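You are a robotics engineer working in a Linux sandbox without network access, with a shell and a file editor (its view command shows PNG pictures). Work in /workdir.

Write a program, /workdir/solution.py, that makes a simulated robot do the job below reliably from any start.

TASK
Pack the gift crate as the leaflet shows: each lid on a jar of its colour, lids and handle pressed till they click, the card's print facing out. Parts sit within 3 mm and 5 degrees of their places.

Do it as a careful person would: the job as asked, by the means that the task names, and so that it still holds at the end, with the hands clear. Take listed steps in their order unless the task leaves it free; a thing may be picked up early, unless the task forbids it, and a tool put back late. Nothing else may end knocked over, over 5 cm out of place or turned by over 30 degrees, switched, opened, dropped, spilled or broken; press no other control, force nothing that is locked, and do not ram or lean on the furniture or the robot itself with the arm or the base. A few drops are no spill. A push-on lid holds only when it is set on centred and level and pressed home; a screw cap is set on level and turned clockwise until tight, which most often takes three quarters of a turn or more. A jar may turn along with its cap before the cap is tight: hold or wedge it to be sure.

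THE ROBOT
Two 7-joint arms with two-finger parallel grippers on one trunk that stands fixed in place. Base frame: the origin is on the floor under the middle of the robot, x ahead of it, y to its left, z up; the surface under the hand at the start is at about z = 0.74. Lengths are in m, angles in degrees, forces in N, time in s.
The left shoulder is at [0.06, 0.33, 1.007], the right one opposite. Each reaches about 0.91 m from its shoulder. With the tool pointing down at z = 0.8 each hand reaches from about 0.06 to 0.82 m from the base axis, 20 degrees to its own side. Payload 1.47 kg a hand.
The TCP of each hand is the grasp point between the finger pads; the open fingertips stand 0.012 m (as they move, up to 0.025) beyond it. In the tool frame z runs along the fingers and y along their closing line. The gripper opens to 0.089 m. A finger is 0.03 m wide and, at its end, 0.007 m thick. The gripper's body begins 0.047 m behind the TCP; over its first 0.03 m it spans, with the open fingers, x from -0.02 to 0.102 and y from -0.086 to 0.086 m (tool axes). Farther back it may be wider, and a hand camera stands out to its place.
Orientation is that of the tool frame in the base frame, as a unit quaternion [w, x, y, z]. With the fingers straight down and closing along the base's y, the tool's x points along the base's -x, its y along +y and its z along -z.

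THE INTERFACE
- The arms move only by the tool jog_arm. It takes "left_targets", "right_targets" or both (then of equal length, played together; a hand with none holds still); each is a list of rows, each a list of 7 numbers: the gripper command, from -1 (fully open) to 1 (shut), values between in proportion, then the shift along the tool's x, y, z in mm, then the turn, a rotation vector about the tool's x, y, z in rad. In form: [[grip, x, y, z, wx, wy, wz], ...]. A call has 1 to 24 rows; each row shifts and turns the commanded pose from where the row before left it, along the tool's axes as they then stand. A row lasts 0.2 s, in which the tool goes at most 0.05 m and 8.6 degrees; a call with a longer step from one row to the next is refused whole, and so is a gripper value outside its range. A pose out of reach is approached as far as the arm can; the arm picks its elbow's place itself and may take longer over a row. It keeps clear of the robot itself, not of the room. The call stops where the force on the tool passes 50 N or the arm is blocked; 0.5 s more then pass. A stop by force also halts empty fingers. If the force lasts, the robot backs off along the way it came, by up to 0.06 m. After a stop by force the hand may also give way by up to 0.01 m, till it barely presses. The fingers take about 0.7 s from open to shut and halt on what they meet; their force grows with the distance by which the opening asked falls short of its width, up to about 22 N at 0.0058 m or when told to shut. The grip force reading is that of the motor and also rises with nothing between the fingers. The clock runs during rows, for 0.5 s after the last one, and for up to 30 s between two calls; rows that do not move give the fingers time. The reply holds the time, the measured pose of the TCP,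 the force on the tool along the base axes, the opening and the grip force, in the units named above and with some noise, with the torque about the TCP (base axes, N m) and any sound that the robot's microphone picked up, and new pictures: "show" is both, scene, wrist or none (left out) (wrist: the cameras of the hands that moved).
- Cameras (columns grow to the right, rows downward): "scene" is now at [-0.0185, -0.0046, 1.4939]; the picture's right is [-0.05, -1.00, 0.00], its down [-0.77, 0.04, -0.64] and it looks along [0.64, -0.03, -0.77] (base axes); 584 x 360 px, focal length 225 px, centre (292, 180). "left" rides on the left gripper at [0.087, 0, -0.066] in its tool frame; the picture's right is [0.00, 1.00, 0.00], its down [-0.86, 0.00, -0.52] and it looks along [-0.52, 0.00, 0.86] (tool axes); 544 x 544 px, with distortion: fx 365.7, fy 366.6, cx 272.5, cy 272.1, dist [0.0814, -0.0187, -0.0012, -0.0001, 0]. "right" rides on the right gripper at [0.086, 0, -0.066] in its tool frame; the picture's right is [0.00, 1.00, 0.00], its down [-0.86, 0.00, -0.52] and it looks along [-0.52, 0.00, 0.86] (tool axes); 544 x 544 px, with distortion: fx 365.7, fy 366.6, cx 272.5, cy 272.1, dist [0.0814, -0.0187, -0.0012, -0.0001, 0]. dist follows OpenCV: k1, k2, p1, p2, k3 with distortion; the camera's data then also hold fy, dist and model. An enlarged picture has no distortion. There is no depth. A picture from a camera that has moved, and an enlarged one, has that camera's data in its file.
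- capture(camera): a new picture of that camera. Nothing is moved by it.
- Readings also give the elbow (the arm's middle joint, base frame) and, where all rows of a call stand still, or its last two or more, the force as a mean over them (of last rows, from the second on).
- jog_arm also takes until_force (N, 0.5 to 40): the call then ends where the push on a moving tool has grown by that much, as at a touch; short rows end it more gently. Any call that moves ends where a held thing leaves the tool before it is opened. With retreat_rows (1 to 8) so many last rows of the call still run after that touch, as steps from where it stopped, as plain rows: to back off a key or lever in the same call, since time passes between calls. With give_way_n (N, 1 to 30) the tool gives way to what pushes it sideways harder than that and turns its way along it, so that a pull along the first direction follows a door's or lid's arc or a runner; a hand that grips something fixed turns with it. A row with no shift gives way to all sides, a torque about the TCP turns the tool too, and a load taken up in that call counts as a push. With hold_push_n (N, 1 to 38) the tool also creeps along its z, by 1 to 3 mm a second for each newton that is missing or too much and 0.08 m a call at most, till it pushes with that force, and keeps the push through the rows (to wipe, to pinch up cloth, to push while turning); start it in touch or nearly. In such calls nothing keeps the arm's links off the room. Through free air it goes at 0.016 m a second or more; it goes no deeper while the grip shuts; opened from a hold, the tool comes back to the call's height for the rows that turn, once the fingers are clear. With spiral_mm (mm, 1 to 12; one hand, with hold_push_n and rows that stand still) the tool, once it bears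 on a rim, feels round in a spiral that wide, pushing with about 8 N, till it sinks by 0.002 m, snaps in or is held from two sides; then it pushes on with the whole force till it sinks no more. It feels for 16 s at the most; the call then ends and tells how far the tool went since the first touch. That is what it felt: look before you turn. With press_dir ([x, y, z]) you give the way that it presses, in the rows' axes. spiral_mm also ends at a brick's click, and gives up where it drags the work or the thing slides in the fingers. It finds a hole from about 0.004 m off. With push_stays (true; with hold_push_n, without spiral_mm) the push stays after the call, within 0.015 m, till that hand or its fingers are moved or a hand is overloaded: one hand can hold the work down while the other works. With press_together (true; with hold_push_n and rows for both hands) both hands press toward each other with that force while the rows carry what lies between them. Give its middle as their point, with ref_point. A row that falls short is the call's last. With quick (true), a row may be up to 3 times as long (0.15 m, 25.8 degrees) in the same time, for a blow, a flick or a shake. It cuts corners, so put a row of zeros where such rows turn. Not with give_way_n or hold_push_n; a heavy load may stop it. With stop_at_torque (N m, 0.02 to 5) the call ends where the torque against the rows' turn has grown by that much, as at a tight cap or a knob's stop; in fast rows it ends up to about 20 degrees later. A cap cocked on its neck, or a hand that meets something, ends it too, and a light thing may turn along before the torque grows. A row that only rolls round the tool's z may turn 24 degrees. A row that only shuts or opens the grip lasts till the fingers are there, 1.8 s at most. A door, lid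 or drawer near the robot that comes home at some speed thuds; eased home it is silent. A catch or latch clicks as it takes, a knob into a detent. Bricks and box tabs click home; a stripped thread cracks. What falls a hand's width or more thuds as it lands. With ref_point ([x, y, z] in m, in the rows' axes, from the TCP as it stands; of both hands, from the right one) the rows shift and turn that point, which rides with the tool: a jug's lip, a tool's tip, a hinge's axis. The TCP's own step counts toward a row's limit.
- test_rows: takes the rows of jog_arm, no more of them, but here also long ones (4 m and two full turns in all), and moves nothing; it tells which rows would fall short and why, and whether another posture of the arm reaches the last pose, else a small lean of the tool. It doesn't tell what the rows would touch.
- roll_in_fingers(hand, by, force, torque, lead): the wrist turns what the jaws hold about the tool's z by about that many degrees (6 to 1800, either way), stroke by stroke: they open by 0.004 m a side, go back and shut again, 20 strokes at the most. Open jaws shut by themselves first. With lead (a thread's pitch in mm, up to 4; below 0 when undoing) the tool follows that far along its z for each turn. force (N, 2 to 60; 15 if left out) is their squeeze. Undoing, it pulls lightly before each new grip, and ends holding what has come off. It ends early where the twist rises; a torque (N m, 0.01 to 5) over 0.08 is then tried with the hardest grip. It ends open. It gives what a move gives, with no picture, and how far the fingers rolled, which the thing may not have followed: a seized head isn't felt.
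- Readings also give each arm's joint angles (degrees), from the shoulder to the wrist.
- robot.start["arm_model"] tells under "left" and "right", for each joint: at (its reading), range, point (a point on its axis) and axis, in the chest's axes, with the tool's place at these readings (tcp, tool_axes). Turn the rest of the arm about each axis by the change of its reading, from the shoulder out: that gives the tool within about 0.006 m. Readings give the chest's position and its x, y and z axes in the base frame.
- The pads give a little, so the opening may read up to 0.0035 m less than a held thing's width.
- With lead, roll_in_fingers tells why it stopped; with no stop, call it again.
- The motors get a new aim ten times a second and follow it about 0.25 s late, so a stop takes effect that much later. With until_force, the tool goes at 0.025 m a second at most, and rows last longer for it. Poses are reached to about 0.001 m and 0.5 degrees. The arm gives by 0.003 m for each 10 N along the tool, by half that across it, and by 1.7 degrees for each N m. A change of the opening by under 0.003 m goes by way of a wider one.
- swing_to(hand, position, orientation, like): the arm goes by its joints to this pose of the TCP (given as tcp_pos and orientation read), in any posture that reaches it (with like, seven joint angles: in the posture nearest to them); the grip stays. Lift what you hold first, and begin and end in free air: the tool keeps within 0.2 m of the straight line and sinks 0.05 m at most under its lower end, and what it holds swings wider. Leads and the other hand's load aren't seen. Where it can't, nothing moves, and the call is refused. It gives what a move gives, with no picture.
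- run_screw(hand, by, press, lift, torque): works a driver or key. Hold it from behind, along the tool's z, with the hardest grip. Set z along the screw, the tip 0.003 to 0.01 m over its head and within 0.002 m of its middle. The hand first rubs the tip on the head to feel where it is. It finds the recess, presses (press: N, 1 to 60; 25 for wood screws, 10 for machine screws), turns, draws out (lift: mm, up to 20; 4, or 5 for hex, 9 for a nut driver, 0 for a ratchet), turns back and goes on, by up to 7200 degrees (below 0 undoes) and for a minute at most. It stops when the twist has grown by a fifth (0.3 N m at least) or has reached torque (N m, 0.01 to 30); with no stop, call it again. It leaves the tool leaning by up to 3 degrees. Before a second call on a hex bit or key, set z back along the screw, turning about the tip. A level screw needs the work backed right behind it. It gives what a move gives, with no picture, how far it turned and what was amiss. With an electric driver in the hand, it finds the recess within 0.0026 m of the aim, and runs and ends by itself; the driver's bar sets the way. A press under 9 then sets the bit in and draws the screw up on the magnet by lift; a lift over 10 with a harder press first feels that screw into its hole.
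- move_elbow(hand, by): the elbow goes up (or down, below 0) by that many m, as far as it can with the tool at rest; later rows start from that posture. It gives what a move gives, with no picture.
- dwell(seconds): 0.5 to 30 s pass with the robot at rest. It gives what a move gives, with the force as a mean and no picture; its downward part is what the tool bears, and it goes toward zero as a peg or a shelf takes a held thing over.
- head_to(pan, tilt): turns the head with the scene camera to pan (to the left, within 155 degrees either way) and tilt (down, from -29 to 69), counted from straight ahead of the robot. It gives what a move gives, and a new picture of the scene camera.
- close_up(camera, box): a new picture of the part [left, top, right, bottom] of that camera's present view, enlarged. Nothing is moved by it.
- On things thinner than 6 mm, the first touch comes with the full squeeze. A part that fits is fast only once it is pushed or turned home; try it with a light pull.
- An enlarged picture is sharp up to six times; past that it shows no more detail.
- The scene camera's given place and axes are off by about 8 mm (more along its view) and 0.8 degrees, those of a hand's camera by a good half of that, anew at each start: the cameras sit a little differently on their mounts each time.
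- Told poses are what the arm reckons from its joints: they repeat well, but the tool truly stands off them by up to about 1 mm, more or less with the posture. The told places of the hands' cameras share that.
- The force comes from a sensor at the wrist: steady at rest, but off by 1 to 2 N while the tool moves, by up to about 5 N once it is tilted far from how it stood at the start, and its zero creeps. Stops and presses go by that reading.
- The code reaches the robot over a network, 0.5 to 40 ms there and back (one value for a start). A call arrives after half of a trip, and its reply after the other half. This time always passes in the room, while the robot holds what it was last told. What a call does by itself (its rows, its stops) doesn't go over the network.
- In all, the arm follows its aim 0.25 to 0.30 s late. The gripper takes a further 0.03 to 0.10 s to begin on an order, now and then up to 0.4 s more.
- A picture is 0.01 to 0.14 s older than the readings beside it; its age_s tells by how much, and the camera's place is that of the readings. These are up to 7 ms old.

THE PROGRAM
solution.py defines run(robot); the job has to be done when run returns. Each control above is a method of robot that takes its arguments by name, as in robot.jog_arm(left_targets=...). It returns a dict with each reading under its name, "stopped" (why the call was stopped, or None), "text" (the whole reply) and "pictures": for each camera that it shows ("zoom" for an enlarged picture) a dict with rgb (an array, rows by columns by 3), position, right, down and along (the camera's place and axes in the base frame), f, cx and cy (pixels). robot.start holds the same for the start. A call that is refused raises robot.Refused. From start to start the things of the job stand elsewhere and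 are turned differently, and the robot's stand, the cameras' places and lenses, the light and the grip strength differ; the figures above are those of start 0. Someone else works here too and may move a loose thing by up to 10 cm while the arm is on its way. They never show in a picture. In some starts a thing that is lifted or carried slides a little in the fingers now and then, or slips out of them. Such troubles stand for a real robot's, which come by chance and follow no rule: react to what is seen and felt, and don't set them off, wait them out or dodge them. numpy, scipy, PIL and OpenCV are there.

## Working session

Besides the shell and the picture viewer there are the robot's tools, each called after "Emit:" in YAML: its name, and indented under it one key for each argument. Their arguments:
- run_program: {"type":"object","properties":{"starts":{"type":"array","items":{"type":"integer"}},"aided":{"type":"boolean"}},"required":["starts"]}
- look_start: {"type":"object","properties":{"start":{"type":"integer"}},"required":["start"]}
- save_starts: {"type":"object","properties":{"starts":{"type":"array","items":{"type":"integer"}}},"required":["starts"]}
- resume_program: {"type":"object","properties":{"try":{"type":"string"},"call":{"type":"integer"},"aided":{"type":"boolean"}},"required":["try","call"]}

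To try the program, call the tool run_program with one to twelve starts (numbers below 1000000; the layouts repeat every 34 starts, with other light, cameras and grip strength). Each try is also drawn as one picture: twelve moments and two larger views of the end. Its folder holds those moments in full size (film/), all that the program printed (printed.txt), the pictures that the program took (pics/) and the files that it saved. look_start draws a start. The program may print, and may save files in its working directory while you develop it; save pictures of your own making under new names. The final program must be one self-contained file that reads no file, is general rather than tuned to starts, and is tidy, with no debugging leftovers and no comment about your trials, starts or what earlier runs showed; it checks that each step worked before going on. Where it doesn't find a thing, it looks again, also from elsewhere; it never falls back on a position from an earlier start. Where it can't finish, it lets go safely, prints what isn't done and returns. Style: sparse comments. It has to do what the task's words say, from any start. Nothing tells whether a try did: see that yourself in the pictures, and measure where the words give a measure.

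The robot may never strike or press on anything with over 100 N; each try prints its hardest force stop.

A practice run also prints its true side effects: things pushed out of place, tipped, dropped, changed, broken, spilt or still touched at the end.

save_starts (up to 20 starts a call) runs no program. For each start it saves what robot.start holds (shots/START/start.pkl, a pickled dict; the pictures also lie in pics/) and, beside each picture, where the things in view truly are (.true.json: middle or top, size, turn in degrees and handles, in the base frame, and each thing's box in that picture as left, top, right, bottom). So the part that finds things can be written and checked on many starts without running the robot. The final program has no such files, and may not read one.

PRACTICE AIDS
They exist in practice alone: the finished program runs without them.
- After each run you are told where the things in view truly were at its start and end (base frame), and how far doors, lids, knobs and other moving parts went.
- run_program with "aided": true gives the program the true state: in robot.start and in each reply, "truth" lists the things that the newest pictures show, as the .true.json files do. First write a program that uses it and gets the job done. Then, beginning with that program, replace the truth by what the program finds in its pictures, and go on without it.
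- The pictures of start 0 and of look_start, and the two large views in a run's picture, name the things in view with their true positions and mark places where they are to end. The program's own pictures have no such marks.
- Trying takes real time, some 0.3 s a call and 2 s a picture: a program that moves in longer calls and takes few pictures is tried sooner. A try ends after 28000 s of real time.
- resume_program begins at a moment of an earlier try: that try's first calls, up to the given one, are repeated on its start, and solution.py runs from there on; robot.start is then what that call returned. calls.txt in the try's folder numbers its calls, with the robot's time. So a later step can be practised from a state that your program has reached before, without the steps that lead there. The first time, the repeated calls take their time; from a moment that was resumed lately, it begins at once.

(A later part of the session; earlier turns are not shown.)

View /workdir/pics/m.png

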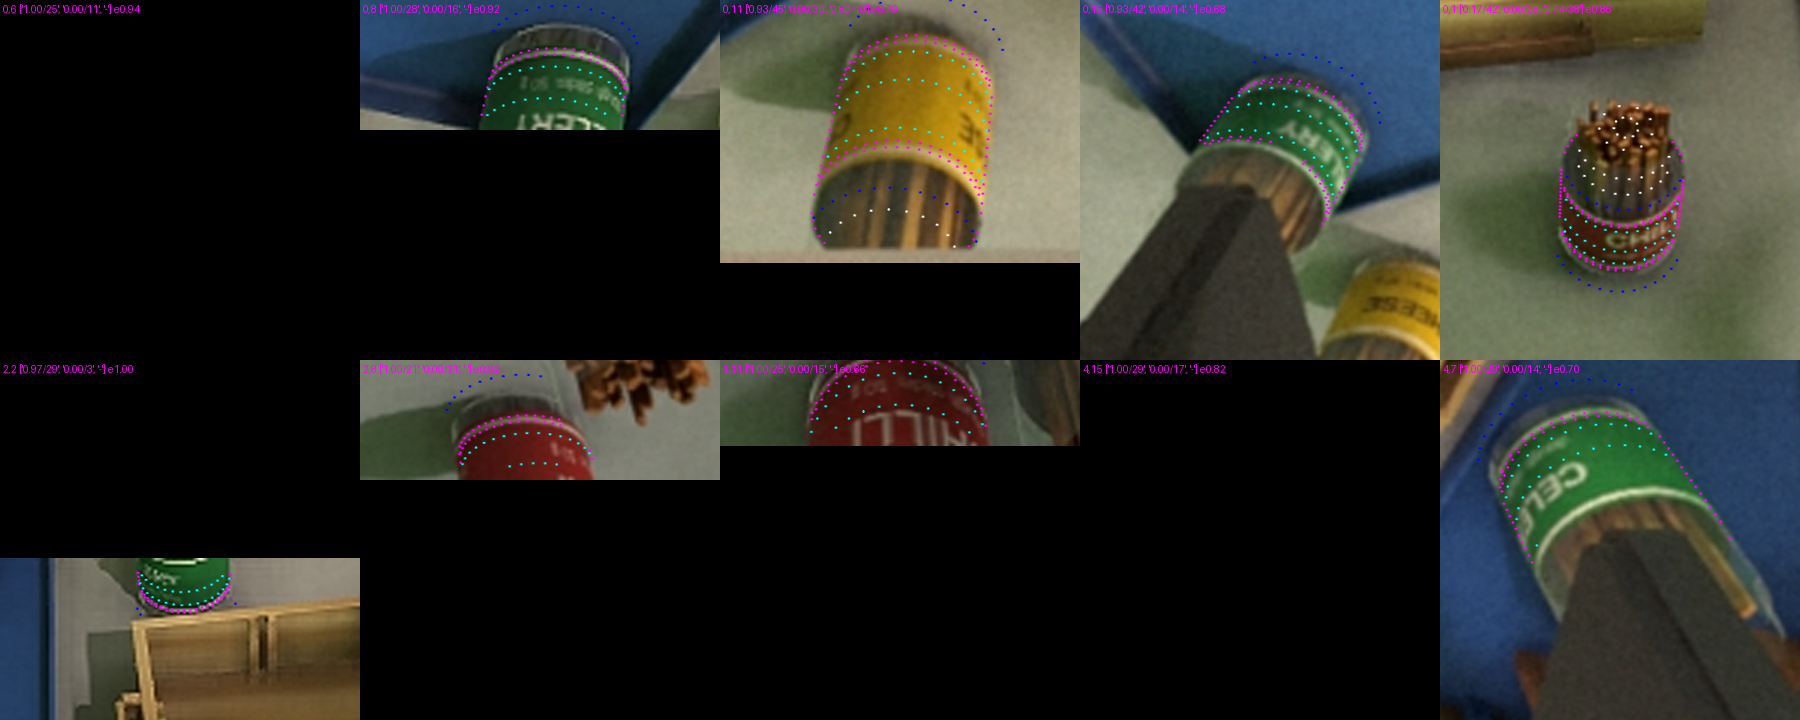

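```bash
cd /workdir; ls dev; wc -l dev/*.py; cat dev/p0_head.py dev/p1_model.py dev/p2_arm.py
```

```text
cal.pkl
cal0.py
cal11.pkl
d1.py
ds.py
e1.py
e2.py
e3.py
e4.py
e5.py
e6.py
e7.py
lib.py
m1.py
m2.py
mont.py
off.py
p0_head.py
p1_model.py
p2_arm.py
p3_view.py
p4_shape.py
p5_fit.py
p6_find.py
t1.py
t2.py
t3.py
t4.py
t5.py
t6.py
xlib.py
   53 dev/cal0.py
   40 dev/d1.py
    5 dev/ds.py
   22 dev/e1.py
   32 dev/e2.py
   39 dev/e3.py
   12 dev/e4.py
   28 dev/e5.py
   27 dev/e6.py
   30 dev/e7.py
   59 dev/lib.py
   11 dev/m1.py
   21 dev/m2.py
   14 dev/mont.py
   39 dev/off.py
   78 dev/p0_head.py
  111 dev/p1_model.py
  115 dev/p2_arm.py
  126 dev/p3_view.py
  134 dev/p4_shape.py
   98 dev/p5_fit.py
   81 dev/p6_find.py
   15 dev/t1.py
   11 dev/t2.py
   26 dev/t3.py
   31 dev/t4.py
   14 dev/t5.py
   22 dev/t6.py
   53 dev/xlib.py
 1347 total
"""Packs the gift crate in the leaflet's order: dividers, jars, lids, handle, card."""
import copy
import itertools
from dataclasses import dataclass, field
from functools import cached_property

import cv2
import numpy as np
from scipy.spatial.transform import Rotation


# ---------------------------------------------------------------- rigid motions

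def frame(position=(0, 0, 0), rotation=None):
    T = np.eye(4)
    T[:3, 3] = position
    if rotation is not None:
        T[:3, :3] = rotation
    return T


def shift(x=0.0, y=0.0, z=0.0):
    return frame((x, y, z))


def turn(axis, degrees):
    c, s = np.cos(np.radians(degrees)), np.sin(np.radians(degrees))
    i, j = {"x": (1, 2), "y": (2, 0), "z": (0, 1)}[axis]
    T = np.eye(4)
    T[i, i], T[i, j], T[j, i], T[j, j] = c, -s, s, c
    return T


def twist(six):
    return frame(six[:3], cv2.Rodrigues(np.array(six[3:6], float))[0])


def inverse(T):
    return frame(-T[:3, :3].T @ T[:3, 3], T[:3, :3].T)


def apply(T, points):
    return np.asarray(points, float) @ T[:3, :3].T + T[:3, 3]


def rotvec(R):
    return Rotation.from_matrix(R[:3, :3]).as_rotvec()


def heading(T):
    return np.degrees(np.arctan2(T[1, 0], T[0, 0]))


def wrap(degrees):
    return (degrees + 180) % 360 - 180


def unit(v):
    return v / np.maximum(np.linalg.norm(v, axis=-1, keepdims=True), 1e-12)


def apart(A, B):
    """Distance (m) and angle (degrees) between two poses."""
    return np.linalg.norm(A[:3, 3] - B[:3, 3]), np.degrees(np.linalg.norm(rotvec(A[:3, :3].T @ B[:3, :3])))


def span(half, step):
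    n = int(round(half / step))
    return np.arange(-n, n + 1) * step



def freedom(shifts, turns):
    """How far a pose may be off: along its axes in mm, about them in degrees."""
    return np.r_[np.broadcast_to(shifts, 3) / 1000, np.radians(np.broadcast_to(turns, 3))]


STANDING = freedom((10, 10, 0.1), (0.02, 0.02, 10))

# ---------------------------------------------------------------- solids

TABLE = 0.74
TRAY_FLOOR = 0.004
DOWN = turn("y", 180)


@dataclass
class Solid:
    """A box, or a cylinder about its own z."""
    pose: np.ndarray
    half: np.ndarray
    round: bool = False

    def at(self, T):
        return Solid(T @ self.pose, self.half, self.round)

    def distance(self, points):
        q = np.abs((points - self.pose[:3, 3]) @ self.pose[:3, :3])
        if self.round:
            q = np.stack([np.hypot(q[..., 0], q[..., 1]), q[..., 2]], -1) - self.half[1:]
        else:
            q = q - self.half
        return np.linalg.norm(np.maximum(q, 0), axis=-1) + np.minimum(q.max(-1), 0)

    def may_hide(self, eye, points):
        to, rays = self.pose[:3, 3] - eye, unit(points - eye)
        return (to @ to - (rays @ to).max() ** 2) < (np.linalg.norm(self.half) + 0.005) ** 2

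    def hides(self, eye, points, grow=0.0):
        back = inverse(self.pose)
        o = apply(back, eye)
        d = apply(back, points) - o
        d = np.where(np.abs(d) < 1e-9, 1e-9, d)
        half = self.half + grow
        a, b = (-half - o) / d, (half - o) / d
        enter, leave = np.minimum(a, b).max(-1), np.maximum(a, b).min(-1)
        if self.round:
            dd = (d[..., :2] ** 2).sum(-1)
            mid = -(d[..., :2] @ o[:2]) / dd
            chord = mid ** 2 - (o[:2] @ o[:2] - half[0] ** 2) / dd
            root = np.sqrt(np.maximum(chord, 0))
            enter, leave = np.maximum(enter, mid - root), np.minimum(leave, mid + root)
        return (enter < leave) & (enter < 1) & (leave > 0)

    def skin(self, spacing):
        axes = [np.linspace(-h, h, int(np.ceil(2 * h / spacing)) + 1) for h in self.half]
        p = np.stack(np.meshgrid(*axes), -1).reshape(-1, 3)
        p = p[(np.abs(p) > self.half - 1e-9).any(1)]
        if self.round:
            p[:, :2] = unit(p[:, :2]) * np.abs(p[:, :2]).max(1, keepdims=True)
        return apply(self.pose, p)


def block(x, y, z):
    """A box given by its extents in mm; a single number stands for plus and minus that."""
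    ends = np.array([(-e, e) if np.isscalar(e) else sorted(e) for e in (x, y, z)]) / 1000
    return Solid(frame(ends.mean(1)), (ends[:, 1] - ends[:, 0]) / 2)


def drum(radius, z):
    return Solid(block(radius, radius, z).pose, block(radius, radius, z).half, True)


def link(a, b, width, thickness):
    """A bar between two points (mm) of the tool's y-z plane."""
    a, b = np.array([0, *a]) / 1000, np.array([0, *b]) / 1000
    pose = frame((a + b) / 2) @ turn("x", np.degrees(np.arctan2(b[2] - a[2], b[1] - a[1])))
    return Solid(pose, np.array([width / 2000, np.linalg.norm(b - a) / 2, thickness / 2000]))


def fingertip(opening):
    """How far the fingertips stand beyond the TCP."""
    return np.sqrt(0.052 ** 2 - (opening / 2 - 0.010) ** 2) - 0.0268


def finger_solids(opening):
    w, tip = opening * 500, fingertip(opening) * 1000
    pivot = (w + 12, tip - 47)
    knuckle = (np.interp(w, (0, 22, 44), (48, 66, 81)), np.interp(w, (0, 22, 44), (-41, -50, -67)))
    one = [block(15, (w, w + 7), (tip - 40, tip)), block(8, (w + 7, w + 14), (tip - 42, tip - 8)),
           block(14, (w + 2, w + 20), (tip - 54, tip - 40)), link(pivot, (22, -52), 28, 12),
           link(pivot, knuckle, 16, 13), link(knuckle, (45, -82), 16, 14)]
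    return one + [s.at(turn("z", 180)) for s in one]


PALM = [block((-24, 30), 54, (-90, -47)), block((-36, 38), 56, (-150, -90)), drum(50, (-200, -150)),
        drum(68, (-310, -190)), block((-56, -30), 16, (-126, -78))]
CAMERA_MOUNT = [block(14, 14, 14).at(shift(0.092, 0, -0.083) @ turn("y", -31)),
                block(30, 7, 7).at(shift(0.060, 0, -0.104) @ turn("y", -31))]


def hand_points(opening):
    pads = [s.skin(0.005) for s in finger_solids(opening)]
    return np.vstack(pads + [s.skin(0.014) for s in PALM + CAMERA_MOUNT])


def clearance(points, solids, limit=0.03):
    """Smallest distance from the points to the solids, counted up to limit."""
    low, high = points.min(0) - limit, points.max(0) + limit
    best = limit
    for s in solids:
        size = np.abs(s.pose[:3, :3]) @ s.half
        a, b = s.pose[:3, 3] - size, s.pose[:3, 3] + size
        if (a < high).all() and (b > low).all():
            near = points[((points > a - limit) & (points < b + limit)).all(1)]
            if len(near):
                best = min(best, s.distance(near).min())
    return best


# ---------------------------------------------------------------- arms

MAX_OPENING = 0.0888
STRETCH = (0.19, 0.643)
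ROLL_LIMIT = 166


class Trouble(Exception):
    """A step did not work; it may be tried again."""


def tool_pose(position, yaw, tilt=0.0):
    """Fingers down, turned about the vertical, then tilted about their closing line."""
    return frame(position) @ turn("z", yaw) @ DOWN @ turn("y", tilt)


def yaw_and_swing(T):
    q = Rotation.from_matrix((T @ DOWN)[:3, :3]).as_quat()
    yaw = np.degrees(2 * np.arctan2(q[2], q[3]))
    return yaw, rotvec(turn("z", -yaw) @ T @ DOWN)


def between(A, B, extra_turn=0, step=0.045):
    """Poses from A (left out) to B; whatever is upright in the hand at both ends stays so."""
    (ya, sa), (yb, sb) = yaw_and_swing(A), yaw_and_swing(B)
    spin = wrap(yb - ya) + extra_turn
    angle = np.hypot(spin, np.degrees(np.linalg.norm(sb - sa)))
    n = int(max(1, np.ceil(apart(A, B)[0] / step - 1e-6), np.ceil(angle / 7.5)))
    return [frame(A[:3, 3] + f * (B[:3, 3] - A[:3, 3])) @ turn("z", ya + f * spin)
            @ twist([0, 0, 0, *(sa + f * (sb - sa))]) @ DOWN for f in np.arange(1, n + 1) / n]


class Arm:
    def __init__(self, robot, side, readings):
        self.robot, self.side, self.readings = robot, side, readings
        self.sign = 1 if side == "left" else -1
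        self.shoulder = np.array(readings["chest position"]) + robot.start["arm_model"][side]["point"][0]
        self.rest = tool_pose((0.34, 0.60 * self.sign, 1.03), 130 * self.sign)
        self.aim = self.pose
        self.command = -1.0
        self.heard = ""
        self.load = None
        self.grasp = None

    @property
    def pose(self):
        w, x, y, z = self.readings[self.side + "_orientation"]
        return frame(self.readings[self.side + "_tcp_pos"], Rotation.from_quat([x, y, z, w]).as_matrix())

    @property
    def opening(self):
        return self.readings[self.side + "_width"]

    def posture(self, T):
        """Distance from shoulder to wrist, and the last joint's angle, with the elbow up."""
        x, y, z = (T[:3, 3] - 0.247 * T[:3, 2] - self.shoulder) @ T[:3, :3]
        return np.hypot(z, np.hypot(x, y) - 0.0757), self.sign * np.degrees(np.arctan2(y, x))

    def reaches(self, T, spare=0.0):
        stretch, roll = self.posture(T)
        return STRETCH[0] + spare < stretch < STRETCH[1] - spare and abs(roll) < ROLL_LIMIT

    def drawn_in(self, T):
        """The nearest pose at the same height that the arm can stretch to."""
        inward = unit((self.shoulder - T[:3, 3]) * [1, 1, 0]) * 0.004
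        for _ in range(60):
            if self.posture(T)[0] < STRETCH[1] - 0.003:
                break
            T = frame(inward) @ T
        return T

    def note(self, reply):
        self.readings.update({k: v for k, v in reply.items() if k != "pictures"})
        self.heard += str(reply.get("heard", ""))
        return reply

    def follow(self, poses, **options):
        """Runs through the poses, one row each; returns why the arm stopped, if it did."""
        for i in range(0, len(poses), 24):
            rows = []
            for T in poses[i:i + 24]:
                step = inverse(self.aim) @ T
                rows.append([self.command, *(step[:3, 3] * 1000).tolist(), *rotvec(step).tolist()])
                self.aim = T
            reply = self.note(self.robot.jog_arm(**{self.side + "_targets": rows}, **options))
            miss = inverse(self.aim) @ self.pose
            if reply["stopped"] or np.greater(apart(self.aim, self.pose), (0.005, 2.5)).any():
                self.aim = self.pose
                return reply["stopped"] or "fell short"
            self.aim = self.aim @ twist(0.5 * np.r_[miss[:3, 3], rotvec(miss)])
        return None

    def move(self, T, step=0.045, **options):
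        return self.follow(between(self.aim, T, step=step), **options)

    def settle(self, T, tolerance=0.0005):
        for _ in range(4):
            if np.less(apart(self.pose, T), (tolerance, 0.4)).all():
                return
            if self.move(T, step=0.02):
                raise Trouble("the hand did not get to its pose")

    def swing(self, T):
        wrist = T[:3, 3] - 0.247 * T[:3, 2] - self.shoulder
        like = [-self.sign * np.degrees(np.arctan2(wrist[1], wrist[0])), 10, 0, 100, 0, 75, self.posture(T)[1]]
        x, y, z, w = Rotation.from_matrix(T[:3, :3]).as_quat().tolist()
        self.note(self.robot.swing_to(hand=self.side, position=T[:3, 3].tolist(), orientation=[w, x, y, z],
                                      like=[float(a) for a in like]))
        self.aim = self.pose

    def open_to(self, opening):
        self.command = float(np.clip(1 - 2 * opening / MAX_OPENING, -1, 1))
        self.note(self.robot.jog_arm(**{self.side + "_targets": [[self.command, 0, 0, 0, 0, 0, 0]]}))
```

```bash
cd /workdir; cat dev/p3_view.py dev/p4_shape.py
```

```text
# ---------------------------------------------------------------- pictures

class Camera:
    """mount is its told pose in the tool's axes; error is how it truly sits from there."""

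    def __init__(self, name, mount=None):
        self.name, self.mount = name, mount
        self.play = freedom((4, 4, 8), 0.5) if mount is None else freedom((3, 3, 6), 0.35)
        self.error = np.zeros(6)
        self.white = None


def told_pose(picture):
    u, _, v = np.linalg.svd(np.array([picture["right"], picture["down"], picture["along"]]).T)
    return frame(picture["position"], u @ v)


def white_of(rgb):
    """The colour of the table and the wall: the commonest tint among the brighter pixels."""
    pixels = rgb[::4, ::4].reshape(-1, 3) + 1
    pixels = pixels[(pixels.min(1) > np.percentile(pixels.min(1), 60)) & (pixels.max(1) < 250)]
    tint = pixels / pixels.mean(1, keepdims=True)
    return np.median(tint[np.ptp(tint, axis=1) <= np.median(np.ptp(tint, axis=1)) + 0.1], axis=0)


class View:
    """One picture, with the robot's own parts that may stand in its way."""

    def __init__(self, camera, picture, body=(), tool=None):
        self.camera, self.body, self.tool = camera, list(body), tool
        self.told = told_pose(picture) if tool is None else tool @ camera.mount
        self.focal = float(picture["f"]), float(picture.get("fy", picture["f"]))
        self.centre = float(picture["cx"]), float(picture["cy"])
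        self.lens = [float(k) for k in picture.get("dist", np.zeros(5))]
        self.rgb = picture["rgb"].astype(np.float32)
        self.size = np.array(self.rgb.shape[1::-1], np.int32)
        if camera.white is None:
            camera.white = white_of(self.rgb)
        self.smooth = cv2.GaussianBlur(np.sqrt(self.rgb + 8) * 16, (0, 0), 0.7)

    @property
    def pose(self):
        return self.told @ twist(self.camera.error)

    @property
    def eye(self):
        return self.pose[:3, 3]

    def unhidden(self, T):
        """This view without the robot's parts, in other axes."""
        view = copy.copy(self)
        view.told, view.body = T @ self.told, []
        return view

    def project(self, points):
        back = inverse(self.pose).astype(points.dtype)
        x, y, z = np.moveaxis(points @ back[:3, :3].T + back[:3, 3], -1, 0)
        x, y = (np.clip(a / np.maximum(z, 1e-3), -1.4, 1.4) for a in (x, y))
        (k1, k2, p1, p2), (fx, fy), (cx, cy) = self.lens[:4], self.focal, self.centre
        r2 = x * x + y * y
        scale = 1 + r2 * (k1 + k2 * r2) + 2 * (p2 * x + p1 * y)
        return np.stack([(x * scale + p2 * r2) * fx + cx, (y * scale + p1 * r2) * fy + cy], -1)

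    def pixels(self, points):
        uv = np.clip((self.project(points) + 0.5).astype(np.int32), 0, self.size - 1)
        return uv[..., 0], uv[..., 1]

    def pixel_size(self, point):
        return np.linalg.norm(point - self.eye) / self.focal[0]

    def shows(self, points, solids=(), grow=0.001, anywhere=False):
        """Which points the solids leave in sight; with anywhere, the frame and the robot don't count."""
        uv, eye = self.project(points), self.eye
        seen = ((uv > 4) & (uv < self.size - 5)).all(-1) | anywhere
        for group, margin in (([] if anywhere else self.body, 0.002), (solids, grow)):
            for s in group:
                if seen.any() and s.may_hide(eye, points[seen]):
                    seen[seen] = ~s.hides(eye, points[seen], margin)
        return seen

    @cached_property
    def masks(self):
        balanced = cv2.GaussianBlur(self.rgb, (0, 0), 0.7) / self.camera.white.astype(np.float32)
        hue, saturation, value = np.moveaxis(cv2.cvtColor(balanced, cv2.COLOR_RGB2HSV), 2, 0)
        glare = value > 1.2 * np.percentile(value, 50)

        def within(low, high, least, most=1.0):
            return ((hue - low) % 360 < high - low) & (saturation > least) & (saturation <= most)

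        return {"red": within(-20, 16, np.where(glare, 0.2, 0.45)), "green": within(117, 168, np.where(glare, 0.16, 0.3)),
                "yellow": within(40, 66, np.where(glare, 0.25, 0.62)), "blue": within(185, 232, 0.42),
                "wood": within(26, 75, 0.3, 0.7), "sticks": within(14, 48, 0.3), "brown": within(-5, 33, 0.2),
                "plain": saturation < 0.33}

    def coloured(self, colour, points):
        u, v = self.pixels(points)
        return self.masks[colour][v, u]

    def normals(self, points, tangents):
        return unit(self.project(points + 1e-4 * tangents) - self.project(points))[:, ::-1] * [1, -1]

    @cached_property
    def edges(self):
        """How much of an edge each pixel is, from 0 to 1, for eight directions."""
        gx, gy = (cv2.Sobel(self.smooth, -1, *d) / 8 for d in ((1, 0), (0, 1)))
        across = np.stack([np.linalg.norm(gx * np.cos(a) + gy * np.sin(a), axis=2)
                           for a in np.arange(8, dtype=np.float32) * np.float32(np.pi / 8)], -1)
        strength = np.maximum(across - np.roll(across, 4, -1), 0)
        return cv2.GaussianBlur(strength / (strength + 5), (0, 0), 0.8)

    def nearest_edges(self, points, tangents, reach):
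        """For each point of an outline: whether an edge runs near it, that edge's pixel and its normal."""
        uv, n = self.project(points), self.normals(points, tangents)
        steps = span(reach + 1, 0.5)
        profile = 0
        for k in (-2, -1, 0, 1, 2):
            at = (uv[:, None] + steps[:, None] * n[:, None] + k * n[:, None, ::-1] * [1, -1]).astype(np.float32)
            profile = profile + cv2.remap(self.smooth, at[..., 0], at[..., 1], cv2.INTER_CUBIC) / 5
        slope = np.linalg.norm(profile[:, 2:] - profile[:, :-2], axis=2)
        a, b, c, steps = slope[:, :-2], slope[:, 1:-1], slope[:, 2:], steps[2:-2]
        peaks = np.where((b >= a) & (b > c), b * np.exp(-0.5 * (steps / reach) ** 2), 0)
        best = np.arange(len(uv)), peaks.argmax(1)
        offset = steps[best[1]] + 0.25 * (a - c)[best] / np.minimum((a - 2 * b + c)[best], -1e-6)
        return peaks[best] > 2.5, uv + offset[:, None] * n, n


# ---------------------------------------------------------------- the things of the job

def polyline(*corners, spacing=4.0):
    """Rows of point, direction and facing along lines between corners given in mm."""
    out = []
    for a, b in zip(np.array(corners[:-1], float), np.array(corners[1:], float)):
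        length = np.linalg.norm(b - a)
        at = np.linspace(2, length - 2, int(round(length / spacing))) if length > 8 else length * np.array([0.4, 0.6])
        out += [np.r_[(a + s * (b - a) / length) / 1000, (b - a) / length, 0, 0, 0] for s in at]
    return np.array(out)


def rectangle(x, y, z, spacing=4.0):
    (x0, x1), (y0, y1) = [(-e, e) if np.isscalar(e) else e for e in (x, y)]
    return polyline((x0, y0, z), (x1, y0, z), (x1, y1, z), (x0, y1, z), (x0, y0, z), spacing=spacing)


def circle(radius, z, facing=0, count=48):
    """facing: 1 for a line that shows only from outside, -1 only from inside."""
    a = np.arange(count) * 2 * np.pi / count
    out, along = np.c_[np.cos(a), np.sin(a), 0 * a], np.c_[-np.sin(a), np.cos(a), 0 * a]
    return np.c_[(out * radius + [0, 0, z]) / 1000, along, out * facing]


def plate(half, thickness, height, bevel=0):
    """The edges of an upright plate."""
    x, y, top = half - bevel, thickness / 2, height - bevel
    lines = [polyline((-x, k * y, height), (x, k * y, height), spacing=5) for k in (1, -1)]
    lines += [polyline((j * half, k * y, top), (j * half, k * y, bevel), spacing=2.5) for j in (1, -1) for k in (1, -1)]
    return lines + [polyline((j * x, -y, height), (j * x, y, height)) for j in (1, -1)]


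def moved(T, lines):
    return np.c_[apply(T, lines[:, :3]), lines[:, 3:6] @ T[:3, :3].T, lines[:, 6:] @ T[:3, :3].T]


def facing(lines, eye, least=0.15):
    return lines[~lines[:, 6:].any(1) | ((unit(eye - lines[:, :3]) * lines[:, 6:]).sum(1) > least)]


@dataclass(eq=False)
class Shape:
    """Origin in the middle of the underside, x along the length, z up."""
    name: str
    solids: list
    lines: list
    opaque: list = None
    side: tuple = None
    paint: list = None
    bare: list = None

    def at(self, T):
        return [s.at(T) for s in self.solids]

    def visible(self, lines, T, view, others):
        lines = facing(np.vstack(lines), apply(inverse(T), view.eye))
        points = apply(T, lines[:, :3])
        own = [s.at(T) for s in self.opaque or self.solids]
        shown = view.shows(points, own, -0.0006, anywhere=True)
        return lines[shown & view.shows(points, others)], shown.sum()

    def outline(self, T, view, others=()):
        """The points and directions, in the shape's axes, of the edges that the view can show."""
        lines = list(self.lines)
        if self.side:
            (radius, low, high), (x, y, _) = self.side, apply(inverse(T), view.eye) * 1000
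            for k in (1, -1) if np.hypot(x, y) > 2 * radius else ():
                a = np.arctan2(y, x) + k * np.arccos(radius / np.hypot(x, y))
                lines.append(polyline(*[(radius * np.cos(a), radius * np.sin(a), z) for z in (low, high)], spacing=3))
        lines = self.visible(lines, T, view, others)[0]
        return lines[:, :3], lines[:, 3:6]


BOTH = (1, -1)
LEANING = turn("y", -60)

CRATE = Shape(
    "crate",
    [block(100, 68, (0, 7)), block(46, (-77, -68), (0, 25))]
    + [s for k in BOTH for s in (block(100.5, (62 * k, 68.6 * k), (0, 48)), block((93.9 * k, 100.5 * k), 68, (0, 48)),
                                 block((100 * k, 113 * k), 16, (0, 47)))],
    [rectangle(100.5, 68.6, 48), rectangle(93.9, 62.0, 48)])
TRAY = Shape(
    "tray",
    [block(140, 125, (0, 4))] + [s for k in BOTH for s in (block(140, (119 * k, 125 * k), (0, 12)),
                                                           block((134 * k, 140 * k), 125, (0, 12)))],
    [polyline(*ends, spacing=8) for k in BOTH for ends in (((-128, 125 * k, 11), (128, 125 * k, 11)),
                                                           ((140 * k, -113, 11), (140 * k, 113, 11)))])
LEAFLET = Shape(
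    "leaflet",
    [block((0, 297), 210, (-30, 0)).at(LEANING), block((90, 150), 210, (0, 150)), block((45, 150), 210, (0, 75))],
    [moved(LEANING, rectangle((1, 297), 210, 0, spacing=10))])
LONG = Shape("long divider", [block(93, 2, (0, 40))], plate(93, 4, 40, 2))
SHORT = Shape("short divider", [block(61, 2, (0, 40))], plate(61, 4, 40, 2))
CARD = Shape("card", [block(40, 1.5, (0, 56))], plate(40, 3, 56))
HANDLE = Shape(
    "handle",
    [block(108.3, 8.5, (106.6, 118.6))] + [block((101.3 * k, 108.3 * k), 8, (0, 107)) for k in BOTH],
    [rectangle(108.3, 8.3, 118.6)] + [polyline((108.3 * j, 8 * k, 105), (108.3 * j, 8 * k, 25)) for j in BOTH for k in BOTH])
JAR = Shape(
    "jar", [drum(26, (0, 73)), drum(23.5, (73, 85))],
    [circle(26, z, 1) for z in (10, 12, 46, 48)] + [circle(26, 50, -1)],
    opaque=[drum(26, (8, 50)), drum(20, (50, 82))], side=(26, 8, 50),
    paint=[circle(26, z, 1, 36) for z in (16, 26, 42)], bare=[circle(26, 60, 1, 36), circle(29, -3, 1, 36)])
STICKS = [circle(radius, 82, 0, 9) for radius in (5, 11)] + [circle(20, z, 1, 24) for z in (62, 74)]
LID = Shape(
    "lid", [drum(26.5, (0, 12))], [circle(26.5, 12, count=64)], side=(26.5, 1, 12),
    paint=[circle(radius, 12, 0, radius) for radius in (7, 15, 23)], bare=[circle(33, 12, -1, 36), circle(33, 0, 1, 36)])
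PADS = Shape("fingertips", [], [polyline(*ends, spacing=1.5) for k in BOTH for ends in (
    ((12, 44.85 * k, 11.4), (-14, 44.85 * k, 11.4)), ((-15.6, 44.85 * k, 10), (-15.6, 44.85 * k, -17)),
    ((15, 51.9 * k, 12), (15, 51.9 * k, -4)), ((15, 44.4 * k, 10.3), (15, 52.9 * k, 10.3)))])

COLOURS = ("red", "green", "yellow")
CLIPS = [(LONG, shift(0.118, 0, 0.006) @ turn("z", -90)), (SHORT, shift(0.081, 0, 0.006) @ turn("z", -90)),
         (SHORT, shift(0.044, 0, 0.006) @ turn("z", -90)), (HANDLE, shift(0, -0.088, 0.006)),
         (CARD, shift(0.122, 0.036, 0.006) @ turn("z", -90))]


@dataclass(eq=False)
class Part:
    shape: Shape
    pose: np.ndarray
    colour: str = ""
    blur: float = 0.01
    place: np.ndarray = None

    def __str__(self):
        return f"{self.colour} {self.shape.name}".strip()

    @property
    def solids(self):
        return self.shape.at(self.pose)
```

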